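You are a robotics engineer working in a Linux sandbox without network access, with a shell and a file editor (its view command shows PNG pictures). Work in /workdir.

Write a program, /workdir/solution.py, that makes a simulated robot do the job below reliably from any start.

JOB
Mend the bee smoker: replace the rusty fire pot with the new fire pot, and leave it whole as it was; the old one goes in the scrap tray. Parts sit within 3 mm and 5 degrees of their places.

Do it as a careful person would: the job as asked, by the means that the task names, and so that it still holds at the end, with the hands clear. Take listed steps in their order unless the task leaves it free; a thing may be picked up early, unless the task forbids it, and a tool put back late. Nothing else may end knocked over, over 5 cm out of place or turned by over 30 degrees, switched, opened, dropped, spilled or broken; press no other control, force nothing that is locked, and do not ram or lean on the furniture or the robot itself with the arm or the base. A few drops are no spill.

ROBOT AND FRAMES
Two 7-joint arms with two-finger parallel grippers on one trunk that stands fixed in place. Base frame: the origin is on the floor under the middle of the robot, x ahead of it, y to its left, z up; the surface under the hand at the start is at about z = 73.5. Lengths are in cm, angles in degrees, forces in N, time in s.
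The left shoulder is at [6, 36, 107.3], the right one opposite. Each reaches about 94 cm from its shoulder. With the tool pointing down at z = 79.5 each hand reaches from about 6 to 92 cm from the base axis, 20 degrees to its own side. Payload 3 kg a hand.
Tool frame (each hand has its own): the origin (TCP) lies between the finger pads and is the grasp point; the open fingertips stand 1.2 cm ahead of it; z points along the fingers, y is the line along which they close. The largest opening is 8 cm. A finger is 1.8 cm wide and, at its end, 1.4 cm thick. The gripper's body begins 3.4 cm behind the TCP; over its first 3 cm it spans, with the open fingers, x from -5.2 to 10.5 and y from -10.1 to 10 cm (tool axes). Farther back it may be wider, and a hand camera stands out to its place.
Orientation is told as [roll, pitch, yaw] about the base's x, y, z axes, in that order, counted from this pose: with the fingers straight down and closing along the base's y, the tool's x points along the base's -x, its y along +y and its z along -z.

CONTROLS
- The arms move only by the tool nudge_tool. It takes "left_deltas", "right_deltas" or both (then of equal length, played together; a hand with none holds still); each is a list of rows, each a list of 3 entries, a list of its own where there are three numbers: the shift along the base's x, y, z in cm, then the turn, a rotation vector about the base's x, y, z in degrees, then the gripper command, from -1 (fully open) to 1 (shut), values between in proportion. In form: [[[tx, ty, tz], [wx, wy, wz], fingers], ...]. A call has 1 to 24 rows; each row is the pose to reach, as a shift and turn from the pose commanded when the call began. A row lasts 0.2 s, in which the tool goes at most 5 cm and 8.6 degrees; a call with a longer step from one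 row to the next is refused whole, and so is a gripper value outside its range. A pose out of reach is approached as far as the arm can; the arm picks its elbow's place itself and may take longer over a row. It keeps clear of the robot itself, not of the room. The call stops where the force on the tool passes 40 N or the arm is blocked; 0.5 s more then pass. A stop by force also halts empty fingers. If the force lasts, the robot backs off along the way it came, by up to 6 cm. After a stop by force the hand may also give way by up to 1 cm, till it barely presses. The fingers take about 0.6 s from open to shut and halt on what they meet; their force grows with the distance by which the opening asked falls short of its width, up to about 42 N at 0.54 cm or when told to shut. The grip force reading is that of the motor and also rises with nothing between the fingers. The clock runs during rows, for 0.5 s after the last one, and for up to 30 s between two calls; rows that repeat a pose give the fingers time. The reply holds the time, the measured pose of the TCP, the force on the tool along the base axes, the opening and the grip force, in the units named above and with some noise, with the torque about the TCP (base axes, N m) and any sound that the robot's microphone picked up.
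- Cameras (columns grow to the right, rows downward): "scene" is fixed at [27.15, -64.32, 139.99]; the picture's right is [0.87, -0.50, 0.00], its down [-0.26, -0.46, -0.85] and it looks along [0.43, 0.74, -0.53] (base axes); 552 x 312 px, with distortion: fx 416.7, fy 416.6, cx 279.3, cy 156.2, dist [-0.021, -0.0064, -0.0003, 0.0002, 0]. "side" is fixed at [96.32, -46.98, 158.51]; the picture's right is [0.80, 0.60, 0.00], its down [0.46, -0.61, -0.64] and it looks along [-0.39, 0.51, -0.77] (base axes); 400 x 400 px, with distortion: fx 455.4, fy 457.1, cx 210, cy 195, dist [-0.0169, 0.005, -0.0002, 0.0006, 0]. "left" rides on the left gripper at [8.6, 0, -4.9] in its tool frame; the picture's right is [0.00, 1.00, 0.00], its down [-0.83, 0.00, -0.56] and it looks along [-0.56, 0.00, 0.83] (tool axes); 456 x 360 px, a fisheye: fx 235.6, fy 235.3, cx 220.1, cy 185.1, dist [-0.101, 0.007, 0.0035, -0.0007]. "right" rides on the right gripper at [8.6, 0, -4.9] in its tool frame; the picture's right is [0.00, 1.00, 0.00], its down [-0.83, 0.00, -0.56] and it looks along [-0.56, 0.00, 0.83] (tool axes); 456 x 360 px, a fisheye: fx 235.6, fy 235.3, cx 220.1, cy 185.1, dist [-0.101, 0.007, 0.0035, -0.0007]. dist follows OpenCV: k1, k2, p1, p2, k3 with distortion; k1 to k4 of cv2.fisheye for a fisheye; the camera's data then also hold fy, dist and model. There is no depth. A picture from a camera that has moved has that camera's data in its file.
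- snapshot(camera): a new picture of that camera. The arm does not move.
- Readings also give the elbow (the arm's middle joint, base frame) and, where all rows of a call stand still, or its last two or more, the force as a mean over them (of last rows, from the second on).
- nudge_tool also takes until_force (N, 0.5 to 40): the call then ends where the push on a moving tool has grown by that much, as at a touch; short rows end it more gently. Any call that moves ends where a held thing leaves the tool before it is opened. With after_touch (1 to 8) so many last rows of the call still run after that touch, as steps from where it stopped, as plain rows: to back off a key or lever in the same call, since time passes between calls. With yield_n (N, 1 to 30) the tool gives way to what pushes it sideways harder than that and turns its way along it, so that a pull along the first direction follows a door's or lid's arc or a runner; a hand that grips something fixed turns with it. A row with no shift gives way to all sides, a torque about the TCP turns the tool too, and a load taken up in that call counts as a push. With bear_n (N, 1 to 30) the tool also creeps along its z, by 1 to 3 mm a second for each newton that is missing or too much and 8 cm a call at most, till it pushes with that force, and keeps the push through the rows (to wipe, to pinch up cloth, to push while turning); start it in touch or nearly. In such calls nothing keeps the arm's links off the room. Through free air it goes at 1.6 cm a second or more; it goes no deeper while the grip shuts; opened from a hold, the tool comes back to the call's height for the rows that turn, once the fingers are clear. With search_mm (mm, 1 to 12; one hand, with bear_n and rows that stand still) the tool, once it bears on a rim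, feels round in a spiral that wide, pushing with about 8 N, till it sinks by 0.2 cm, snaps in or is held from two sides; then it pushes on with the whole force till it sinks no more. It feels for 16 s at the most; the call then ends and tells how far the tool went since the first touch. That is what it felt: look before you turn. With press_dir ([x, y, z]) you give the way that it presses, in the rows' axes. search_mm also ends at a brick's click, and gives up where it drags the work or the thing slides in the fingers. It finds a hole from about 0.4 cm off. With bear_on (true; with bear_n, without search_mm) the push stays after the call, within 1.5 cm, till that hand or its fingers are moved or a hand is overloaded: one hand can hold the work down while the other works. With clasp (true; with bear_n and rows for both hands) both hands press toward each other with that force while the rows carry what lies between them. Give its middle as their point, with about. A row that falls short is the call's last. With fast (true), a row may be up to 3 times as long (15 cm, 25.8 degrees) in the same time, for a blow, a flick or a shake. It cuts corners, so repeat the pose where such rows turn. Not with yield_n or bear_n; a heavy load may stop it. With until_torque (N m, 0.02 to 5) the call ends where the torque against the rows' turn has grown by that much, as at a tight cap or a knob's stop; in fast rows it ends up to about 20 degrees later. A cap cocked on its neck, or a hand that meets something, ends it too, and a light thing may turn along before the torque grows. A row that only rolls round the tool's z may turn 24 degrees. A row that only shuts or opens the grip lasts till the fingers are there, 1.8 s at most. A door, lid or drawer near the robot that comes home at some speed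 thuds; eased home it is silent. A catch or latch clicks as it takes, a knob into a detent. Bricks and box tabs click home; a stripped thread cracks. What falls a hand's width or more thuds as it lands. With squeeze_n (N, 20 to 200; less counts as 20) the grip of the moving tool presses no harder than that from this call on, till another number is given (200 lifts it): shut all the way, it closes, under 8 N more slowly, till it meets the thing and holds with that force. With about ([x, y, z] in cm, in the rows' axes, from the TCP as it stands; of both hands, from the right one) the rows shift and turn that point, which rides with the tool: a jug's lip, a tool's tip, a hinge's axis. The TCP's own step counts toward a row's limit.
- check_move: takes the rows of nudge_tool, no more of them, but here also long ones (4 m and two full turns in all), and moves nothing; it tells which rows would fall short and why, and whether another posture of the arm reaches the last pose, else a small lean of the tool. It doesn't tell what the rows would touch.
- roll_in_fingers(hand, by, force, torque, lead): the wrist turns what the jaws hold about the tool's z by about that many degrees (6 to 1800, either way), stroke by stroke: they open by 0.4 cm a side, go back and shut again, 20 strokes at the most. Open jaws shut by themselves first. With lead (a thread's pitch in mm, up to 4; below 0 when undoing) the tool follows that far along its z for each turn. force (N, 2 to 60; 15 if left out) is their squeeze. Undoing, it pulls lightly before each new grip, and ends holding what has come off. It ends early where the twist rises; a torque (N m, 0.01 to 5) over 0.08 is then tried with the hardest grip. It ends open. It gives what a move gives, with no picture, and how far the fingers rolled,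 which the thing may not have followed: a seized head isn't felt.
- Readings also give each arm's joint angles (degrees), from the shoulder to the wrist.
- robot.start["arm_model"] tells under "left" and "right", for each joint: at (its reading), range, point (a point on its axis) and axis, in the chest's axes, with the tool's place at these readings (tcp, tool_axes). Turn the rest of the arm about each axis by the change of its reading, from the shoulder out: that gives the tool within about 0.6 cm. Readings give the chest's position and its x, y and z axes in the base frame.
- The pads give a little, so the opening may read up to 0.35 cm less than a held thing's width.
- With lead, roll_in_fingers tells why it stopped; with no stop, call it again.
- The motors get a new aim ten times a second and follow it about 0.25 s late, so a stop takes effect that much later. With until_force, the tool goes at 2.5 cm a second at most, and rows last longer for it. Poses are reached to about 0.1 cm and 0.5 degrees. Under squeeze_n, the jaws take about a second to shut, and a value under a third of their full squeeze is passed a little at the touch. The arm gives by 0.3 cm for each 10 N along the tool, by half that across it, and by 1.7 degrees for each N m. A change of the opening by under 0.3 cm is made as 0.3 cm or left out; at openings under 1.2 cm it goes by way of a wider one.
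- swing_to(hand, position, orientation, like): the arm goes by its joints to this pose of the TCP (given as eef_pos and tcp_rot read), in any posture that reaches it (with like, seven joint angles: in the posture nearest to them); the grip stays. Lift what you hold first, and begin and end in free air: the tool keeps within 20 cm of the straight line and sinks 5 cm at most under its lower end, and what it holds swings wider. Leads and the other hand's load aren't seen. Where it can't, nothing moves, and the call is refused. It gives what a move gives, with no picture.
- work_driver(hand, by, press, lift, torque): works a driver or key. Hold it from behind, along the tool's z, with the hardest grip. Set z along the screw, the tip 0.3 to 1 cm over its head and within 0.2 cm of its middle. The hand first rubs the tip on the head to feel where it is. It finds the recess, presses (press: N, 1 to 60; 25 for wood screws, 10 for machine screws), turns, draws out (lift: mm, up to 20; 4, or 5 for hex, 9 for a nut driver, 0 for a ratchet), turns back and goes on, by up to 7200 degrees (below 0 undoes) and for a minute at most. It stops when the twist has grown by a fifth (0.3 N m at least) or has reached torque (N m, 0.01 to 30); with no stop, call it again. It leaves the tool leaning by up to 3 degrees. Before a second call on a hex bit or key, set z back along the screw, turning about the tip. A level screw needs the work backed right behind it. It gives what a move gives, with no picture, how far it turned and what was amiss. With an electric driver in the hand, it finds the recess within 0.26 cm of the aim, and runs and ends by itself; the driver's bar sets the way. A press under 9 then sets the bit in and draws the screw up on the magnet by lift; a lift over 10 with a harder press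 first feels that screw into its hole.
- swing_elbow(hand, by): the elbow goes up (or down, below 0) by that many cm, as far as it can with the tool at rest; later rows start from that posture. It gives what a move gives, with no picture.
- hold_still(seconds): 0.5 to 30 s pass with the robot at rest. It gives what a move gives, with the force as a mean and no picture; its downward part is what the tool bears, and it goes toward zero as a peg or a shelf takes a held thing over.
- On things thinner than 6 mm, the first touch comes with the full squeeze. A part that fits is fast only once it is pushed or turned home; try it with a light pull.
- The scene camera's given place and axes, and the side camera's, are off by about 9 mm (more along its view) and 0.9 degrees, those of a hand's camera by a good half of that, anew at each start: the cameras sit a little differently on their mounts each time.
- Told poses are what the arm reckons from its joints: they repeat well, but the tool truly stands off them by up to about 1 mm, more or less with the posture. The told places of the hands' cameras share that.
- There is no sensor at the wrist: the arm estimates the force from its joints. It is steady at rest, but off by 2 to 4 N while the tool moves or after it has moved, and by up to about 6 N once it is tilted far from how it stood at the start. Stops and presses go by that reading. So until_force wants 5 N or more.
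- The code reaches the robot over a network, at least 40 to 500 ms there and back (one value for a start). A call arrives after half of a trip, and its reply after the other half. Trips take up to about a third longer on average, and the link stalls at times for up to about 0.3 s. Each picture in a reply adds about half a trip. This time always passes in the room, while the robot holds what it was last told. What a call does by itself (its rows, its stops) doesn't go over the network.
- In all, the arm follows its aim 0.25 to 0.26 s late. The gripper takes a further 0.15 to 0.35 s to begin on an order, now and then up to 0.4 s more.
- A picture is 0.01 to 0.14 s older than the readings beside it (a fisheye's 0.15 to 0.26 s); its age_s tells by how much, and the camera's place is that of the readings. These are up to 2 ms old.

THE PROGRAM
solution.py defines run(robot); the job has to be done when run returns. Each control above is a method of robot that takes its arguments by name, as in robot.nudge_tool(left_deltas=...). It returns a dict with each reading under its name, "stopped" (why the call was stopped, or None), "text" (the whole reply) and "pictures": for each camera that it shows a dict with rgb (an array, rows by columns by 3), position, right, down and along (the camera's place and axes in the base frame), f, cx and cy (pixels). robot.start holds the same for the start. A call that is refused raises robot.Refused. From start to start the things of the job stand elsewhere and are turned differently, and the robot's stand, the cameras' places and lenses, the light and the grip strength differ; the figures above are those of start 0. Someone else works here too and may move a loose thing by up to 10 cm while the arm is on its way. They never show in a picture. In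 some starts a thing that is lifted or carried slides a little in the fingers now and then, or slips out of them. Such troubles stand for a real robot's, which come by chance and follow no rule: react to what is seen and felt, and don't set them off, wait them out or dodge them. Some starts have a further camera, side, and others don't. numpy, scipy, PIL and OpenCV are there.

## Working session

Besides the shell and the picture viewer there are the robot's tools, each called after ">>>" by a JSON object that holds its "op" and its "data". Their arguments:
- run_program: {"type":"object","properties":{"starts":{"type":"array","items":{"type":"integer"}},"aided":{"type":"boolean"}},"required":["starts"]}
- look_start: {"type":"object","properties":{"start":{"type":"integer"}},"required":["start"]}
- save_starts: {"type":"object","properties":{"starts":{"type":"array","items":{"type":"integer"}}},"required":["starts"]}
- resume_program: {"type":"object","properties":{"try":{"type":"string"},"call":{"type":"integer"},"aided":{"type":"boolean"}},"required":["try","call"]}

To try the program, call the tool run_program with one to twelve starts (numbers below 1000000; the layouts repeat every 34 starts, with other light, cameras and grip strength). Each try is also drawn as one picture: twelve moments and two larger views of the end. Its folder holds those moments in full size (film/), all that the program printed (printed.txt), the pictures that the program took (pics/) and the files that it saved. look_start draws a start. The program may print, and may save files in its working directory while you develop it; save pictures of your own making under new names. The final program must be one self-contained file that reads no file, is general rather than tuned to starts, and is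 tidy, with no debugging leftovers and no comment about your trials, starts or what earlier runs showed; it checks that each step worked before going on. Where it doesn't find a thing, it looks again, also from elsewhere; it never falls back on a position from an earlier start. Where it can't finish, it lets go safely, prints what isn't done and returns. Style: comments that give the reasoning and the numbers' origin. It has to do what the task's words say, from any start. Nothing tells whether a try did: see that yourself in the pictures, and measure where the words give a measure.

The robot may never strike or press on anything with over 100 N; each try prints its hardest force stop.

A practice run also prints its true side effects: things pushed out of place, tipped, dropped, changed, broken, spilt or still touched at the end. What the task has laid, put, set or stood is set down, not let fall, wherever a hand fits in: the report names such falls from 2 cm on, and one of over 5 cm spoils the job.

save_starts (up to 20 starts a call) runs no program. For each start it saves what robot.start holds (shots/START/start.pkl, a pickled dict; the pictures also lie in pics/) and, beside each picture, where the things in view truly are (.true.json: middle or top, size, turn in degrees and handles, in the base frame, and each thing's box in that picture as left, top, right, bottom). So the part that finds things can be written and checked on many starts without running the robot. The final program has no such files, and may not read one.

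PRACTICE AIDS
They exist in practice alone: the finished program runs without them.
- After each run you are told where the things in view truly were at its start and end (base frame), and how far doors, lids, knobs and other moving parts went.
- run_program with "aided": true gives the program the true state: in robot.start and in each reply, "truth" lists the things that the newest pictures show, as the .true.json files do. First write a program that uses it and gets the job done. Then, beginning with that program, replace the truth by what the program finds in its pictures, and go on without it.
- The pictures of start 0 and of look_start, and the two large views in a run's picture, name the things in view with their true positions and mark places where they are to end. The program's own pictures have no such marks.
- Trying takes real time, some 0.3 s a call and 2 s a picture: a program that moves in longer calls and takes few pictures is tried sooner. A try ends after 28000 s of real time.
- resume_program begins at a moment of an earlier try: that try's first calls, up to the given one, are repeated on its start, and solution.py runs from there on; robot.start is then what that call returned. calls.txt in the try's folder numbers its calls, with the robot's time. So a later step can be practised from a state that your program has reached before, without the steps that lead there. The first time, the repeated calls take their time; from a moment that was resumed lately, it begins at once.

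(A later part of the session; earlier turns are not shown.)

```bash
cd /workdir && ls && cat build.sh && wc -l src/* && grep -n "def put_nozzle_on" -A110 src/60_steps.py
```

```text
aided.py
ba.py
build.sh
cam.py
chk.py
crop.py
cs.py
data.py
dbg.py
dims.pkl
dump.py
e1.py
e2.py
e3.py
e4.py
e5.py
e6.py
e7.py
e8.py
e9.py
f1.py
f2.py
fake.py
g1.py
h1.py
k1.py
k10.py
k11.py
k12.py
k13.py
k14.py
k15.py
k16.py
k17.py
k18.py
k19.py
k2.py
k20.py
k21.py
k22.py
k23.py
k24.py
k25.py
k26.py
k27.py
k28.py
k29.py
k3.py
k30.py
k31.py
k32.py
k33.py
k34.py
k35.py
k4.py
k5.py
k6.py
k7.py
k8.py
k9.py
l1.py
l2.py
l3.py
lay.py
lib0.py
lint.py
m2.py
mkprobe.sh
mkres.py
ml.py
mont.py
mounts.pkl
mv.py
off.py
old
p1.py
pics
probe.py
runs
s1.py
s2.py
shapes.py
shots
slips.py
solution.py
src
start0
sub.py
t.py
t1.py
t2.py
test_giveup.py
test_pot.py
test_refit.py
test_wall.py
trs.sh
v
v1.py
v2.py
zz.py
#!/bin/bash
# build.sh out extra... : concatenates the sources
out=$1; shift
python - "$out" src/[0-9]*.py "$@" <<'P'
import sys
open(sys.argv[1],'w').write('\n\n\n'.join(open(f).read().strip('\n') for f in sys.argv[2:])+'\n')
P
  106 src/00_head.py
  263 src/10_things.py
  106 src/20_kin.py
    6 src/25_cam.py
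  178 src/30_motion.py
  246 src/40_vision.py
  162 src/45_eyes.py
  288 src/50_job.py
  289 src/60_steps.py
 1644 total
169:    def put_nozzle_on(self):
170-        nozzle, smoker = self.nozzle, self.smoker
171-        goal = self.pick_up(nozzle, (smoker.pose @ lift(NOZZLE_SEAT))[None], False)
172-        if goal is None:
173-            return self.park(nozzle)
174-        # It goes over the pot first and is lined up again 1.8 cm over its seat, just clear of the can's rim.
175-        arm = nozzle.holder
176-        if self.lower(arm, lift(1.8) @ self.bring_over(nozzle, goal, smoker), 0) > 0.4:
177-            raise Trouble("the nozzle did not go over the fire pot")
178-        self.line_up(nozzle, smoker.pose @ lift(NOZZLE_SEAT), 1.8, smoker)
179-        self.tight = True
180-        # The knob stands off the axis, so a push on it would cock the nozzle and drive the can from under the pot.
181-        # The hand leans toward the spout against that.
182-        home = smoker.pose @ lift(NOZZLE_SEAT) @ spin(-2, axis=1) @ inverse(nozzle.local)
183-        # Push fits take 5 to 45 N. The push goes on for a quarter second after its stop, so the faster it is, the
184-        # further it passes the force asked: by about 5 N at the first pace and 15 N at the last. It aims beyond
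185-        # the seat, since the arm gives by 0.3 cm for each 10 N.
186-        for force, pace, beyond in ((22, 0.04, 1.5), (36, 0.04, 2.1), (38, 0.07, 2.2)):
187-            snapped = heard("snap", arm.trace([lift(-beyond) @ home], pace, until_force=force))
188-            if snapped:
189-                break
190-        for _ in range(2):                              # ease off, so that nothing springs when the fingers open
191-            if arm.force[2] > 7:                        # more than the error of the reading
192-                arm.glide(lift(0.02 * arm.force[2]) @ arm.pose, 0.04)
193-        self.let_go(nozzle)
194-        self.look(smoker, nozzle)
195-        error = inverse(smoker.pose @ lift(NOZZLE_SEAT)) @ nozzle.pose
196-        far, angle = gap_between(shift(nozzle.middle), error @ shift(nozzle.middle))
197-        # The task allows 3 mm and 5 degrees. Without a snap it may be cocked, and is put on anew; from the third
198-        # time on, its height has to tell that it is home.
199-        nozzle.placed = far < 0.28 and angle < 5 and (snapped or self.misfits[nozzle] >= 2 and error[2, 3] < 0.12)
200-        self.misfits[nozzle] += not nozzle.placed
201-        if nozzle.placed:
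202-            nozzle.put(nozzle.pose, smoker, fast=True)
203-
204-    def next_step(self):
205-        """What is to be done next, going by where the things are; None when all is done."""
206-        nozzle, mended = self.nozzle, self.old_pot.placed and self.new_pot.placed
207-        if nozzle.placed and mended:
208-            return None
209-        if self.tight and not nozzle.held and gap_between(nozzle.pose, self.smoker.pose @ lift(NOZZLE_SEAT))[0] < 1:
210-            return self.take_nozzle_off
211-        if not (mended if nozzle.held else nozzle.standing and not self.in_tray(nozzle)):
212-            return lambda: self.park(nozzle)
213-        if not self.old_pot.placed:
214-            return self.scrap_old_pot
215-        return self.put_nozzle_on if mended else self.fit_new_pot
216-
217-    def regroup(self):
218-        """Gets the hands clear. What lies on its side may have rolled, so it has to be found anew."""
219-        for arm in sorted(self.arms, key=lambda a: self.load_of(a) is None):
220-            thing = self.load_of(arm)
221-            if thing and gap_between(arm.pose, self.taken_at)[0] < 2.8:
222-                self.lower(arm, self.taken_at, 0)       # it has not come free, so it goes back
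223-                self.let_go(thing)
224-            elif thing:
225-                self.lift_clear(thing)
226-            elif arm.pose[2, 3] < BENCH + 27:           # among the things, whose tops reach 24 cm
227-                arm.back_out(min(arm.opening + 1.6, FULL_OPENING) if arm.opening > 0.15 else 0)
228-        for arm in self.arms:
229-            if not self.load_of(arm):
230-                self.stand_by(arm)
231-        for thing in self.things:
232-            if thing.fallen and not thing.held:
233-                self.lose(thing)
234-
235-    def work(self):
236-        shaken = False
237-        for _ in range(30):                             # the job has five steps; the rest is for mishaps
238-            try:
239-                if shaken:
240-                    self.regroup()
241-                if self.not_bench is None:
242-                    self.survey()
243-                for thing in list(self.things):
244-                    if thing.lost:
245-                        self.find(thing)
246-                if shaken:                              # only now, since a thing not yet found may hide others
247-                    self.look(*self.things)
248-                    shaken = False
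249-                step = self.next_step()
250-                if step is None:
251-                    for arm in self.arms:
252-                        self.stand_by(arm)
253-                    self.look(self.smoker, self.tray, self.old_pot)
254-                    self.old_pot.placed = self.in_tray(self.old_pot)
255-                    if self.old_pot.placed:
256-                        return
257-                else:
258-                    step()
259-            except (Trouble, self.robot.Refused) as trouble:
260-                print("Trouble:", trouble)
261-                shaken = True
262-        raise Hopeless("too many mishaps")
263-
264-    def give_up(self):
265-        """Sets down what is held, straight below if need be, and draws the hands back."""
266-        for arm in self.arms:
267-            thing = self.load_of(arm)
268-            with suppress(Trouble, Hopeless, self.robot.Refused):
269-                if thing:
270-                    self.park(thing)
271-            with suppress(Trouble, self.robot.Refused):
272-                if thing and thing.held:
273-                    self.lower(arm, lift(BENCH - apply(thing.pose, thing.skin)[:, 2].min()) @ arm.pose)
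274-                    self.let_go(thing)
275-        with suppress(Trouble, self.robot.Refused):
276-            self.regroup()
277-
278-
279-def run(robot):
```

```bash
cd /workdir && cat src/00_head.py src/10_things.py
```

```text
"""Mends the bee smoker: nozzle off, rusty fire pot into the scrap tray, new fire pot in, nozzle on.

The things are found by fitting models of them to the hand cameras' pictures. Grasps and paths are chosen on a
model of the arms. Each step ends with a look, and the next is chosen by where the things then are; so after a
slip, or when someone has moved a thing, the job goes on from whatever state it is in.

Lengths are in cm and angles in degrees. A pose is a 4 x 4 matrix in the base frame; most helpers also take
stacks of poses, so that hundreds of grasps or paths can be weighed at once.
"""
from collections import namedtuple
from contextlib import suppress

import cv2
import numpy as np
from scipy import ndimage
from scipy.spatial import ConvexHull, cKDTree
from scipy.spatial.transform import Rotation

BENCH = 73.5                                  # height of the bench top, from the task
FULL_OPENING = 8.0                            # of the fingers, from the task
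TOOL_DOWN = np.diag([-1.0, 1.0, -1.0, 1.0])   # the tool at roll = pitch = yaw = 0, from the task
UP = np.array([0.0, 0.0, 1.0])


class Trouble(Exception):
    """A step could not be done or did not work out; it can be tried anew."""


class Hopeless(Exception):
    """The job can't be finished."""


# ---------------------------------------------------------------- poses

def shift(v):
    v = np.asarray(v, float)
    pose = np.tile(np.eye(4), v.shape[:-1] + (1, 1))
    pose[..., :3, 3] = v
    return pose


def turn(rotvec):
    rotvec = np.asarray(rotvec, float)
    pose = np.tile(np.eye(4), rotvec.shape[:-1] + (1, 1))
    pose[..., :3, :3] = Rotation.from_rotvec(rotvec.reshape(-1, 3), degrees=True).as_matrix().reshape(
        rotvec.shape[:-1] + (3, 3))
    return pose


def spin(angle, axis=2):
    """A turn about a coordinate axis, z unless told otherwise."""
    return turn(np.asarray(angle, float)[..., None] * np.eye(3)[axis])


def lift(height):
    return shift(np.asarray(height, float)[..., None] * UP)


def inverse(pose):
    return np.linalg.inv(pose)


def apply(pose, points):
    return points @ np.swapaxes(pose[..., :3, :3], -1, -2) + pose[..., None, :3, 3]


def place_of(pose):
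    return pose[..., :3, 3]


def rotvec_between(a, b):
    """The turn, in base axes, that takes pose a to pose b."""
    m = b[..., :3, :3] @ np.swapaxes(a[..., :3, :3], -1, -2)
    return Rotation.from_matrix(m.reshape(-1, 3, 3)).as_rotvec(degrees=True).reshape(m.shape[:-1])


def norm(v):
    return np.linalg.norm(v, axis=-1)


def unit(v):
    return v / np.maximum(norm(v), 1e-9)[..., None]


def bearing(v):
    return np.degrees(np.arctan2(v[..., 1], v[..., 0]))


def wrap(angle):
    return (angle + 180) % 360 - 180


def tilt_of(pose):
    return np.degrees(np.arccos(np.clip(pose[..., 2, 2], -1, 1)))


def gap_between(a, b):
    """Distance and angle between two poses."""
    return norm(place_of(b) - place_of(a)), norm(rotvec_between(a, b))


def combinations(*choices):
    """Every combination of the choices, as one flat array for each."""
    return [g.ravel() for g in np.meshgrid(*[np.asarray(c, float) for c in choices], indexing="ij")]


# ---------------------------------------------------------------- the things of the job
# Each thing is a few convex parts in a frame of its own, z up, origin under its axis. The sizes are measured
# from pictures of the parts. The smoker's x points from the can to the bellows; the nozzle shares that frame's
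# directions, so its spout lies at -x.

POT_RADIUS, POT_HEIGHT = 2.92, 14.5
CAN_FLOOR, CAN_RIM = 0.4, 12.55
BELLOWS_TOP = 12.75
NOZZLE_SEAT = 11.5                            # height of the nozzle's lower edge when it is home
KNOB = np.array([1.2, 0.0, 10.7])             # the point of the wooden knob that is gripped
KNOB_RADIUS = 1.14
SPOUT = np.array([-4.1, 0.0, 10.8])           # the middle of the nozzle's mouth
# The tilts and rolls in which the nozzle can lie. It rests on its spout, and besides on its seam and knob, on its
# skirt, or on its lower edge.
NOZZLE_RESTS = ((111.5, 95.7), (111.5, -95.7), (90, 138.5), (90, -138.5), (85, 167), (85, -167))
TRAY_FLOOR = 0.4
NOWHERE = lift(-500)                          # the pose of a thing not found yet: out of sight and out of the way

# A colour is a range each of lightness, redness and blueness: the logs of green, red / green and blue / green,
# in a picture that has been divided by the colour of the bench. That takes out the light and the camera's cast.
ANY = (-9, 9)
COLOURS = {
    "bench": ((-0.45, 0.4), (-0.07, 0.08), (-0.09, 0.1)),
    "copper": (ANY, (0.15, 9), (-9, -0.03)),
    "rust": ((-9, -0.35), (0.17, 9), (-0.04, 0.2)),
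    "leather": ((-1.4, -0.6), (0.04, 0.2), (0.12, 0.32)),
    "black": ((-9, -0.45), (-9, -0.07), (0.2, 9)),
    "jet": ((-9, -1.55), (-9, 0.05), (0.06, 9)),          # black in a shadow, too dark to show its hue
    "soot": ((-9, -0.7), (-9, 0.12), (0.04, 9)),
    "grey": ((-0.5, 9), (-9, -0.08), (0.16, 9)),
    "dark": ((-9, -0.45), ANY, ANY),
    "hollow": ((-9, -0.8), ANY, ANY),
}


def ring(radius, z, x=0.0, y=0.0):
    a = np.linspace(0, 2 * np.pi, 48, endpoint=False)
    return np.stack([x + radius * np.cos(a), y + radius * np.sin(a), z + 0 * a], -1)


def prism(outline, half_width):
    """An outline of (x, z) points drawn out along y."""
    return np.array([(x, y, z) for x, z in outline for y in (-half_width, half_width)], float)


def box(x, y, z):
    return np.stack(combinations(x, y, z), -1)


def thinned(points, spacing):
    """The numbers of those points that are left when one is kept in each cell of a grid."""
    return np.unique((points / spacing).round(), axis=0, return_index=True)[1]


class Solid:
    """A convex part that takes up room and hides what is behind it."""

    def __init__(self, *corners):
        self.corners = np.concatenate(corners)
        hull = ConvexHull(self.corners)
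        self.planes = np.unique(hull.equations.round(4), axis=0)
        self.middle = self.corners.mean(0)
        self.radius = norm(self.corners - self.middle).max()
        steps = np.linspace(0, 1, int(4 * self.radius) + 2)
        a, b = combinations(steps, steps)
        skin = (np.stack([a, b, 1 - a - b], -1)[a + b < 1.001] @ self.corners[hull.simplices]).reshape(-1, 3)
        self.skin = skin[thinned(skin, 0.6)]

    def over_planes(self, points):
        """How far the points lie outside each of its faces."""
        return points @ self.planes[:, :3].T + self.planes[:, 3]

    def distance(self, eye, rays):
        """How far each ray goes from the eye till it meets this part; infinite for those that pass by."""
        far = np.full(len(rays), np.inf)
        near = norm(np.cross(rays, self.middle - eye)) < self.radius
        pace = rays[near] @ self.planes[:, :3].T + 1e-12
        at = -self.over_planes(eye) / pace
        enter, leave = np.where(pace < 0, at, 0).max(-1), np.where(pace > 0, at, np.inf).min(-1)
        far[near] = np.where(enter < leave, enter, np.inf)
        return far


class Patch:
    """Parts of one colour. Pictures show them as an outline, and as spots that have that colour.

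    Without a colour only the outline counts. A mirror has its colour only where it reflects the ceiling.
    """

    def __init__(self, colour, *solids, mirror=False):
        self.colour, self.solids, self.mirror = colour, solids, mirror
        spots, normals = [], []
        for solid in solids:
            skin = solid.skin[thinned(solid.skin, max(2.0, solid.radius / 4))]
            for other in solids:
                skin = skin[(other.over_planes(skin).max(-1) > 0.1) | (other is solid)]
            normals.append(unit(np.exp(solid.over_planes(skin) / 0.2) @ solid.planes[:, :3]))
            spots.append(skin - 0.4 * normals[-1])
        self.spots, self.normals = np.concatenate(spots), np.concatenate(normals)

    def outline(self, eye):
        """Points of the outline as seen from the eye, and at each the direction out of it."""
        points, outward = [], []
        for solid in self.solids:
            p, n = outline_of(solid.corners, eye)
            free = np.ones(len(p), bool)
            for other in self.solids:
                free &= np.isinf(other.distance(eye, unit(p + 0.1 * n - eye))) | (other is solid)
            points.append(p[free])
            outward.append(n[free])
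        return np.concatenate(points), np.concatenate(outward)


class Face:
    """A flat patch, which shows from one side only."""
    mirror = False

    def __init__(self, colour, corners, facing=UP):
        self.colour, self.facing = colour, unit(np.asarray(facing, float))
        self.corners = corners + 0.02 * self.facing
        self.middle = self.corners.mean(0)
        rim = self.corners[::max(1, len(corners) // 8)] - self.middle
        self.spots = self.middle + np.concatenate([0.4 * rim, 0.85 * rim])
        self.normals = np.tile(self.facing, (len(self.spots), 1))

    def outline(self, eye):
        if unit(eye - self.middle) @ self.facing < 0.25:
            return np.zeros((2, 0, 3))
        return outline_of(self.corners, eye)


def outline_of(corners, eye):
    """Points about 3 pixels (0.013 radians) apart on the outline of a convex part, with their outward normals."""
    rays = unit(corners - eye)
    ahead = unit(rays.mean(0))
    if (rays @ ahead).min() < 0.05:
        return np.zeros((2, 0, 3))
    across = unit(np.cross(ahead, np.eye(3)[np.argmin(np.abs(ahead))]))
    flat = (rays / (rays @ ahead)[:, None]) @ np.stack([across, np.cross(ahead, across)], -1)
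    loop = cv2.convexHull(flat.astype(np.float32), returnPoints=False)[:, 0]
    a, b = loop, np.roll(loop, -1)
    along = np.concatenate([[0], np.cumsum(norm(rays[b] - rays[a]))])
    at = np.interp(np.arange(0.0065, along[-1], 0.013), along, np.arange(len(along)))
    a, b, share = a[at.astype(int)], b[at.astype(int)], (at % 1)[:, None]
    normals = unit(np.cross(rays[a], rays[b]))
    return corners[a] + share * (corners[b] - corners[a]), -normals * np.sign(normals @ ahead)[:, None]


# A tool pose in a thing's frame, or a stack of them; how thick the thing is there and how far the fingers open for
# it; and how far they go in along the tool at the end, where they can't come straight down.
Grasp = namedtuple("Grasp", "pose width opening inset", defaults=[0])

# For a part that stands, for one that lies and is to be stood up, and for one that is only moved as it lies.
Grasps = namedtuple("Grasps", "standing lying spare")

STEEP, SLANTED = (0, 12, 25, 40, 55), (35, 45, 55, 65, 75, 90, 105)      # leans of the tool from a part's axis
SHORT = lift(-0.25)                           # what lies is held a little short, so that the tips miss the bench


def across(point, leans, depths=(0,)):
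    """Tool poses at something round whose axis goes up through the point. The fingers may close across it in
    any direction, and the tool may lean either way about that direction."""
    direction, lean, depth = combinations(np.arange(0, 360, 15), np.union1d(leans, np.negative(leans)), depths)
    return lift(-depth) @ shift(point) @ spin(direction) @ spin(lean, axis=1) @ TOOL_DOWN


class Thing:
    """Its patches' colours tell roughly where it is, and its outlines tell exactly."""

    def __init__(self, name, solids, patches, outlines, grip=(0, 0, 0), grasps=None):
        self.name, self.solids, self.patches, self.outlines = name, solids, patches, outlines
        self.grip = np.array(grip, float)       # the point to hold it by
        self.grasps = grasps                    # None for what is never picked up
        self.skin = np.concatenate([s.skin for s in solids])
        self.middle = (self.skin.min(0) + self.skin.max(0)) / 2
        self.local = NOWHERE                    # its pose in the base frame, or in the frame of its holder
        self.holder = None                      # the arm that holds it, or the thing that it sits in or on
        self.fast = False                       # whether it is snapped onto that thing
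        self.flat = False                       # whether it stands or lies on a floor in a way that is known
        self.placed = False                     # whether a hand has put it where the job wants it

    @property
    def pose(self):
        return self.local if self.holder is None else self.holder.pose @ self.local

    @property
    def centre(self):
        return apply(self.pose, self.middle[None])[0]

    @property
    def lost(self):
        return self.pose[2, 3] < 0

    @property
    def held(self):
        return isinstance(self.holder, Arm)

    @property
    def fallen(self):
        return tilt_of(self.pose) > 30

    @property
    def standing(self):
        return self.flat and not self.fallen

    def put(self, pose, holder=None, fast=False, flat=False):
        self.local = pose if holder is None else inverse(holder.pose) @ pose
        self.holder, self.fast, self.flat = holder, fast, flat


def make_pot(name, rusty):
    body = Solid(ring(POT_RADIUS, 0), ring(POT_RADIUS, POT_HEIGHT))
    wall = Patch("rust" if rusty else "grey", body, mirror=not rusty)
    wall.spots, wall.normals = [a[wall.normals[:, 2] < 0.3] for a in (wall.spots, wall.normals)]     # it has no lid
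    patches = [wall, Face("hollow", ring(2.62, POT_HEIGHT))]
    top = UP * (POT_HEIGHT - 0.6)
    poses = (across(top, STEEP), across(top, SLANTED, (0, 2.5, 5)) @ SHORT,
             across(top, (45, 65, 90, 115, 135), (0, 3.3, 6.6, 10, 13.3)) @ SHORT)
    return Thing(name, [body], patches, patches, top, Grasps(*[Grasp(p, 2 * POT_RADIUS, FULL_OPENING) for p in poses]))


def make_smoker():
    can = Solid(ring(3.9, 0), ring(3.9, NOZZLE_SEAT))
    shoulder = Solid(ring(4.1, NOZZLE_SEAT), ring(3.4, CAN_RIM))
    boards = [Solid(prism([(5.38, 0), (6.02, 0), (6.02, BELLOWS_TOP), (5.38, BELLOWS_TOP)], 2.82)),
              Solid(prism([(6.7, 0.2), (7.39, 0), (11.17, 12.44), (10.49, 12.65)], 2.82))]
    leather = Solid(prism([(6.02, 0.5), (6.8, 0.5), (10.4, 12.3), (6.02, 12.3)], 2.6))
    top = Face("leather", prism([(6.06, 12.3), (10.38, 12.3)], 2.6))
    outlines = [top, Face("dark", ring(3.42, 12.4)), *[Patch(None, part) for part in (shoulder, *boards)],
                *[Face(None, ring(4.28, z)) for z in (1.88, 5.88, 9.76)]]                  # the cage's hoops
    return Thing("smoker", [can, shoulder, leather, *boards], [top, Patch("dark", leather)], outlines)


def make_nozzle():
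    seam, neck, spout = ring(4.06, 3.9), ring(0.95, 10.0, -3.57), SPOUT + ring(0.93, 0)
    shell = [Solid(ring(4.08, 0), seam), Solid(seam, neck), Solid(neck, spout)]
    stem = Solid(ring(0.35, 6, KNOB[0]), ring(0.35, 9, KNOB[0]))
    knob = Solid(*[ring(r, z, KNOB[0]) for r, z in ((0.74, 9), (KNOB_RADIUS, 9.4), (KNOB_RADIUS, 11.6), (0.74, 12))])
    patches = [Patch("copper", *shell), Face("soot", spout)]
    by_knob = [Grasp(p, 2 * KNOB_RADIUS, 3.8) for p in (across(KNOB, STEEP), across(KNOB, SLANTED) @ SHORT)]
    # Where the knob can't be got at, the open end mostly can: one finger goes inside, and they pinch the wall.
    place, lean, roll = combinations(np.arange(0, 360, 15), np.arange(-45, 46, 15), [0, 180])
    by_wall = Grasp(spin(place) @ shift([0, 4, 0.5]) @ spin(lean, axis=1) @ spin(roll), 0.5, 3.0, 3.0)
    return Thing("nozzle", [*shell, stem, knob], patches, [*patches, Patch(None, knob)], KNOB,
                 Grasps(*by_knob, by_wall))


def make_tray():
    walls = [Solid(box((s * 9.1, s * 9.5), (-6.5, 6.5), (0, 3))) for s in (-1, 1)]
    walls += [Solid(box((-9.5, 9.5), (s * 6.1, s * 6.5), (0, 3))) for s in (-1, 1)]
    rounded = Solid(*[ring(1.1 + z / 15, z, x, y)[::4] for x, y, z in box((-8.1, 8.1), (-5.1, 5.1), (0, 3.02))])
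    patches = [Patch("black", rounded)]
    return Thing("scrap tray", walls, patches, patches)


def make_leaflet():
    """A sheet that leans at 60 degrees. The wall has its colour, so it is known by its drawing from above."""
    def drawn(colour, corners):
        return Face(colour, apply(spin(-60, axis=1), corners), spin(-60, axis=1)[:3, 2])
    stand = Solid(prism([(0, 0), (19.3, 0), (15.3, 26.5)], 21))
    patches = [drawn("rust", ring(4.7, 0, 6.9, -6.6)), drawn("dark", box((3.7, 9.9), (-19, -12.7), [0])),
               drawn("dark", box((16.5, 23), (10.5, 18), [0])), drawn("grey", box((0, 15, 30.6), (-21, 21), [0]))]
    return Thing("leaflet", [stand], patches, patches[:2] + patches[3:])
```

```bash
cd /workdir && cat src/30_motion.py; sed -n 1,168p src/60_steps.py; sed -n 278,290p src/60_steps.py
```

```text
# ---------------------------------------------------------------- moving the arms

ROW_SHIFT, ROW_TURN = 4.5, 8.0                # a little under the 5 cm and 8.6 degrees that a row may hold
CALL_ROWS = 24
HOVER = 6.0                                   # the hand stops this far over a grasp to look at it


def want(value, enough):
    """A cost that is 0 where the value is enough and grows to 1 where it has come down to nothing."""
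    return np.clip(1 - value / enough, 0, 3) ** 2


class Arm:
    """One arm: its readings, and the rows that move it."""

    def __init__(self, robot, side, listen):
        self.robot, self.side, self.listen = robot, side, listen
        self.chain = Chain(robot.start, side)
        self.read(robot.start)
        self.fingers = max(1 - 2 * self.opening / FULL_OPENING, -1)
        self.mount = inverse(self.pose) @ camera_pose(robot.start["pictures"][side])
        self.grasp = Grasp(None, 0, 0)          # the latest that it went for

    def read(self, reply):
        self.pose = shift(reply[self.side + "_eef_pos"])
        self.pose[:3, :3] = Rotation.from_euler("xyz", reply[self.side + "_tcp_rot"], degrees=True).as_matrix()
        self.pose = self.pose @ TOOL_DOWN
        self.joints = np.array(reply[self.side + "_joint angles"], float)
        self.opening = reply[self.side + "_width"]
        self.force = np.array(reply[self.side + "_force"], float)

    def balls(self):
        return self.chain.balls(self.joints, self.opening)

    def play(self, poses, **options):
        """Sends the poses as rows, counted from the measured pose. Returns the last reply."""
        for first in range(0, len(poses), CALL_ROWS):
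            part = np.asarray(poses[first:first + CALL_ROWS])
            rows = [[move.tolist(), twist.tolist(), float(self.fingers)] for move, twist in
                    zip(place_of(part) - place_of(self.pose), rotvec_between(self.pose, part))]
            reply = self.robot.nudge_tool(**{self.side + "_deltas": rows}, **options)
            self.listen(reply)
            if reply["stopped"] or gap_between(self.pose, part[-1])[0] > 2:
                break
        return reply

    def trace(self, path, pace=1.0, **options):
        """Goes along the path at this share of the top speed, starting and ending gently."""
        path = np.concatenate([self.pose[None], path])
        far, angle = gap_between(path[:-1], path[1:])
        along = np.concatenate([[0], np.cumsum(np.maximum(far / ROW_SHIFT, angle / ROW_TURN) + 1e-6)])
        count = int(np.ceil(along[-1] / pace)) + 2
        speed = np.minimum(np.minimum(np.arange(1, count + 1), np.arange(count, 0, -1)), 2)
        at = np.interp(np.cumsum(speed) / speed.sum() * along[-1], along, np.arange(len(path)))
        index = np.minimum(at.astype(int), len(path) - 2)
        a, b, share = path[index], path[index + 1], (at - index)[:, None]
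        poses = turn(share * rotvec_between(a, b)) @ a
        poses[:, :3, 3] = place_of(a) + share * (place_of(b) - place_of(a))
        return self.play(np.concatenate([poses, poses[-1:]]), **options)

    def glide(self, goal, pace=0.5, **options):
        return self.trace(goal[None], pace, **options)

    def settle(self, goal):
        """Goes straight to a pose nearby and takes out the error, down to the 0.1 cm and 0.5 degrees of the arm."""
        for _ in range(3):
            far, angle = gap_between(self.pose, goal)
            if far < 0.08 and angle < 0.4:
                return
            if self.glide(goal)["stopped"]:
                break
        if max(np.array(gap_between(self.pose, goal)) / (0.4, 1.5)) > 1:
            raise Trouble(f"the {self.side} hand did not get to its place")

    def unwind(self):
        """Swings back to the posture of the start, from a wrist that has folded so that no straight way leads out.
        It first goes up to the height of the start, where the swing passes over everything."""
        place, angles, joints = (self.robot.start[self.side + key] for key in ("_eef_pos", "_tcp_rot", "_joint angles"))
        self.glide(lift(max(place[2] - self.pose[2, 3], 0)) @ self.pose)
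        self.listen(self.robot.swing_to(hand=self.side, position=place, orientation=angles, like=joints))

    def set_fingers(self, opening):
        """Opens or shuts the fingers and waits for them; they start up to 0.75 s late and take 0.6 s."""
        self.fingers = 1 - 2 * opening / FULL_OPENING
        if opening == 0 or abs(self.opening - opening) > 0.3:
            self.play([self.pose] * 5)

    def back_out(self, opening):
        """Sets the fingers and leaves a grasp by the way that leads to it."""
        self.set_fingers(opening)
        entry = self.pose @ lift(-self.grasp.inset)
        self.trace([entry, lift(HOVER) @ entry], 0.5)


class Room:
    """What an arm has to keep clear of. Things that it is meant to come near are kept apart from the rest."""

    def __init__(self, things, other_arm=None, near=()):
        def tree(group):
            return cKDTree(np.concatenate([[place_of(NOWHERE)]] + [apply(t.pose, t.skin) for t in group]))
        self.far, self.near = tree([t for t in things if t not in near]), tree([t for t in things if t in near])
        self.other = None if other_arm is None else other_arm.balls()

    @staticmethod
    def gaps(tree, centres, radii):
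        return np.minimum(tree.query(centres, distance_upper_bound=radii.max() + 6)[0] - radii, 6).min(-1)

    def clearances(self, centres, radii):
        """The least gap to the far things and to the near ones; the bench counts among the near."""
        far = self.gaps(self.far, centres, radii)
        if self.other is not None:
            far = np.minimum(far, gap_of_balls(centres, radii, *self.other) - 1.5)
        over_bench = (centres[..., 2] - radii - BENCH).min(-1)
        return far, np.minimum(self.gaps(self.near, centres, radii), over_bench / 2)


def gap_of_balls(a, a_radii, b, b_radii):
    square = (a * a).sum(-1)[..., None] + (b * b).sum(-1)[..., None, :] - 2 * a @ np.swapaxes(b, -1, -2)
    return (np.sqrt(np.maximum(square, 0)) - a_radii[:, None] - b_radii).min((-1, -2))


def sweep(chain, a, b, steps):
    """The way from tool pose a to b that is straight in the arm's polar numbers, without a itself."""
    a, b = np.broadcast_arrays(chain.to_polar(a), chain.to_polar(b))
    return chain.from_polar(np.linspace(a, b, steps + 1)[1:])


def rate(arm, stations, room, opening):
    """Weighs candidates, each a row of stations for the tool (stations x candidates). Gives their costs,
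    infinite where out of reach or in the way of something, and the joint angles at the stations."""
    chain = arm.chain
    cost, track = np.zeros(stations.shape[1]), np.tile(arm.joints, stations.shape[:2] + (1,))
    # The wrist lies about 20 cm behind the TCP, and can't be more than 81 cm from the shoulder.
    alive = np.flatnonzero((norm(place_of(stations) - 20 * stations[..., :3, 2] - chain.shoulder) < 81).all(0))
    before, joints = arm.pose, arm.joints
    for k, station in enumerate(stations):
        if not len(alive):
            break
        way, lag = chain.follow(joints, sweep(chain, before, station[alive], 4 if k else 8))
        slack = chain.slack(way[-1])
        far, near = room.clearances(*chain.balls(way[-1], opening))
        # 4.5 cm allow for a forearm that is modelled roughly; the fingers are known better and may come nearer.
        cost[alive] = np.maximum(cost[alive], 2 * want(far, 4.5) + want(near, 1.3) + want(slack, 22))
        track[k, alive] = way[-1]
        good = (lag[-1] < 0.2) & (slack > 4) & (far > 0.8) & (near > -0.1)
        alive, before, joints = alive[good], station[alive[good]], way[-1][good]
    return np.where(np.isin(np.arange(len(cost)), alive), cost, np.inf), track


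def find_way(arm, goal, room, load=None):
    """A clear path to the goal, in three legs: straight if that is roomy, else by way of a raised or drawn-in
    stretch, or level with one step up or down on the way."""
    chain = arm.chain
    start, end = chain.to_polar(np.stack([arm.pose, goal]))
    rise, back = combinations([-99, -8, -4, 0, 3, 7, 12, 18, 25], [0, 6, 14, 24])
    raised = np.tile(np.stack([start, end])[:, None], (1, len(back), 1))
    raised[..., 0] = np.maximum(raised[..., 0] - back, np.minimum(raised[..., 0], 42))
    raised[..., 2] = np.maximum(raised[..., 2], raised[..., 2].max() + rise)
    stepped = np.tile(np.linspace(start, end, 14)[1:-1], (2, 1, 1))
    stepped[..., 2] = [[start[2]], [end[2]]]
    a, b = np.concatenate([raised, stepped], 1)
    legs = ((start, a, 12), (a, b, 20), (b, end, 12))
    paths = chain.from_polar(np.concatenate([np.linspace(p, q, steps + 1)[1:] for p, q, steps in legs]))
    track, lag = chain.follow(arm.joints, paths)
    gap = np.minimum(*room.clearances(*chain.balls(track, arm.opening)))
    strides = norm(np.diff(place_of(paths), axis=0, prepend=place_of(paths[:1])))
    cost = strides.sum(0) / 100
    if load is not None:        # Should it fall, it had best fall from low down and well in from the bench's edge.
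        points = apply(paths @ load.local, load.skin[::5])
        height = points[..., 2].min(-1) - BENCH
        gap = np.minimum(gap, 2 * np.minimum(room.gaps(room.far, points, np.zeros(1)), height) - 0.8)
        cost += (strides * height).sum(0) / 200 + np.maximum(min(start[0], end[0]) - a[:, 0], 0) / 12
    # A way may be as tight as its ends are, and otherwise has to keep 1 cm clear.
    least = min(1.0, gap[0].max() - 0.3, gap[-1].max() - 0.3)
    cost += 4 * want(gap, 5).mean(0) + 2 * want(gap.min(0), 3) + want(chain.slack(track), 15).max(0)
    cost[(lag.max(0) > 0.6) | (gap.min(0) < least)] = np.inf
    return paths[:, np.argmin(cost)] if np.isfinite(cost.min()) else None

# ---------------------------------------------------------------- the job

def heard(sound, reply):
    return any(line.startswith("heard") and sound in line for line in reply["text"].splitlines())


class Job(Planner):
    def __init__(self, robot):
        super().__init__(robot)
        self.taken_at = None                                # the tool's pose at the last grasp
        self.tight = True                                   # whether the nozzle may be snapped onto the can
        self.misfits = {self.new_pot: 0, self.nozzle: 0}    # how often each has not sat right

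    def listen(self, reply):
        self.tight &= not heard("pop", reply)
        super().listen(reply)

    def take(self, arm, thing, grasp):
        """Hovers over the thing, looks again, comes down and grips."""
        arm.grasp, arm.fingers = grasp, 1 - 2 * grasp.opening / FULL_OPENING
        entry = grasp.pose @ lift(-grasp.inset)
        self.travel(arm, lift(HOVER) @ thing.pose @ entry)
        if self.look(*([self.smoker] if thing.holder is self.smoker else []), thing):
            raise Trouble(f"the {thing.name} has been moved")
        arm.settle(lift(2.5) @ thing.pose @ entry)
        if self.lower(arm, thing.pose @ entry, 0) > 0.5:
            raise Trouble(f"the fingers met something on the way down to the {thing.name}")
        if grasp.inset:
            arm.glide(thing.pose @ grasp.pose, 0.11)
        arm.set_fingers(0)
        if abs(arm.opening - grasp.width + 0.1) > min(grasp.width / 2, 0.4):    # the pads give by about 0.1 cm
            raise Trouble(f"the fingers missed the {thing.name}")
        thing.put(thing.pose, arm)
        thing.local[1, 3] -= (thing.local @ grasp.pose)[1, 3]                   # the fingers centre what they take
        thing.placed, self.taken_at = False, arm.pose

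    def lower(self, arm, goal, beyond=0.4):
        """Straight down till something bears, or that far past the goal. Gives the height left over the goal."""
        # The force reading jumps by several N as a motion begins, so an early stop is tested with a firmer push.
        for force in (6, 9, 13):
            reply = arm.trace([lift(-beyond) @ goal], 0.11, until_force=force)
            if not reply["stopped"] or arm.pose[2, 3] - goal[2, 3] < 0.3:
                break
        return arm.pose[2, 3] - goal[2, 3]

    def let_go(self, thing):
        arm = thing.holder
        self.lay(thing, thing.pose)
        arm.back_out(arm.grasp.opening)

    def lift_clear(self, thing):
        arm = thing.holder
        if arm.trace([lift(self.surroundings(thing, thing.pose)[1]) @ arm.pose], 0.35)["stopped"]:
            raise Trouble(f"the {thing.name} is caught")

    def pick_up(self, thing, places, free_turn, grasps=None):
        """Takes the thing so that it can go to one of the places. Gives its pose there, or None if it can't."""
        if not thing.held:
            usual = thing.grasps.lying if thing.fallen else thing.grasps.standing
            arm, grasp = self.plan_pick(thing, grasps or usual, places, free_turn)
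            if arm is None:
                return None
            lay_flat = not thing.standing
            self.stand_by(self.other(arm), thing.centre)
            self.take(arm, thing, grasp)
            self.lift_clear(thing)
            if lay_flat:                                # held by one end, it may have swung in the fingers
                self.look(thing)
        return self.plan_drop(thing, places, free_turn)

    def line_up(self, thing, goal, height, target=None):
        """Holds the thing that high over its goal, by eye. The goal goes along with the target, if there is one.
        Gives the tool's pose for the goal."""
        arm, targets = thing.holder, [] if target is None else [target]
        goal = goal if target is None else inverse(target.pose) @ goal

        def aim():
            return (goal if target is None else target.pose @ goal) @ inverse(thing.local)
        for _ in range(4):
            shifted = self.look(thing, *targets)
            far, angle = gap_between(arm.pose, lift(height) @ aim())
            if shifted:
                self.travel(arm, lift(height) @ aim())
            arm.settle(lift(height) @ aim())
            if far < 0.4 and angle < 2.5:
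                return aim()
        raise Trouble(f"the {thing.name} could not be lined up")

    def bring_over(self, thing, goal, target=None):
        """Carries the thing to just over its goal. At the smoker, the other camera comes near to help."""
        arm, height = thing.holder, self.surroundings(thing, goal)[1] + 0.6
        self.stand_by(self.other(arm), place_of(goal))
        self.travel(arm, lift(height) @ goal @ inverse(thing.local))
        if target is self.smoker:
            self.view_from(self.other(arm), place_of(target.pose) + CAN_RIM * UP, -30, 32, 32)
        return self.line_up(thing, goal, height, target)

    def set_down(self, thing, goal, target=None):
        if self.lower(thing.holder, self.bring_over(thing, goal, target)) > 1:
            raise Trouble(f"the {thing.name} met something before it stood")
        self.let_go(thing)
        self.look(*([] if target is None else [target]), thing)

    def park(self, thing):
        """Stands the thing on a free part of the bench, from where it can be taken anew. If it lies so that this
        can't be done in one go, it is first laid better."""
        goal = self.pick_up(thing, self.free_spots(thing), True)
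        lies = self.better_lies(thing) if goal is None and thing.fallen else []
        if len(lies):
            goal = self.pick_up(thing, lies, thing is not self.nozzle, thing.grasps.spare)
        if goal is None:
            if not thing.held:
                self.lose(thing)                        # it may not lie as it seems to, so it is looked for anew
            raise Trouble(f"no way to move the {thing.name}")
        self.set_down(thing, goal)
        if thing.fallen:
            self.regroup()

    # ------------------------------------------------------------ the steps

    def take_nozzle_off(self):
        """The nozzle sits tighter than the smoker weighs. So one hand holds the bellows down, and the other
        rocks the nozzle off by its knob, which takes less force than a straight pull."""
        puller, grasp, press = self.plan_pull()
        if puller is None:
            raise Trouble("the two hands can't both reach the smoker")
        holder = self.other(puller)
        self.stand_by(puller, self.smoker.centre)
        holder.fingers = 1
        self.travel(holder, lift(HOVER) @ self.smoker.pose @ press)
        if self.look(self.smoker):
            raise Trouble("the smoker has been moved")
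        holder.settle(lift(1.5) @ self.smoker.pose @ press)
        if not holder.glide(lift(-1.2) @ self.smoker.pose @ press, 0.06, until_force=5)["stopped"]:
            raise Trouble("the fingers did not meet the bellows")
        self.take(puller, self.nozzle, grasp)
        # Tipped by 12 degrees, the far side of the 8 cm wide skirt rises 1.6 cm, more than it overlaps the can.
        body, held = self.smoker.pose, inverse(self.nozzle.local)
        start = puller.pose @ inverse(body @ rocking(0) @ held)
        puller.trace([start @ lift(a / 30) @ body @ rocking(a) @ held for a in range(2, 13, 2)], 0.12)
        puller.trace([lift(1) @ puller.pose, lift(2.4) @ self.taken_at], 0.12)
        self.look(self.nozzle, self.smoker)             # a smoker that had come along would not be on the bench
        self.tight = False
        self.lift_clear(self.nozzle)
        holder.glide(lift(2) @ holder.pose)

    def scrap_old_pot(self):
        places = self.tray.pose @ shift(box((0, -3, 3), [0], [TRAY_FLOOR]))
        goal = self.pick_up(self.old_pot, places, True)
        if goal is None and not self.old_pot.held and self.in_tray(self.old_pot):
            self.old_pot.placed = True                  # it has fallen in where no fingers get at it
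        elif goal is None:
            self.park(self.old_pot)
        else:
            self.set_down(self.old_pot, goal, self.tray)
            self.old_pot.placed = self.in_tray(self.old_pot)

    def fit_new_pot(self):
        pot = self.new_pot
        goal = None if pot.fallen else self.pick_up(pot, (self.smoker.pose @ lift(CAN_FLOOR))[None], True)
        if goal is None:
            return self.park(pot)
        self.set_down(pot, goal, self.smoker)
        # The can leaves 5 mm of play. The task allows 3, of which half is kept for the jolt of the nozzle's snap.
        # As the arm itself is only good to 1 mm, each further try gets a little of that half.
        pot.placed = pot.holder is self.smoker and norm(place_of(pot.local)[:2]) < 0.14 + 0.03 * self.misfits[pot]
        self.misfits[pot] += not pot.placed


def run(robot):
    job = Job(robot)
    try:
        job.work()
        print("Done: the rusty fire pot is in the scrap tray, the new one is in the can, and the nozzle is back on.")
    except (Trouble, Hopeless, robot.Refused) as trouble:
        job.give_up()
        left = [text for thing, text in ((job.old_pot, "rusty fire pot into the scrap tray"),
                                         (job.new_pot, "new fire pot into the can"),
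                                         (job.nozzle, "nozzle back on")) if not thing.placed]
        print(f"Stopped: {trouble}. Not done: {', '.join(left) or 'the last check'}.")
```

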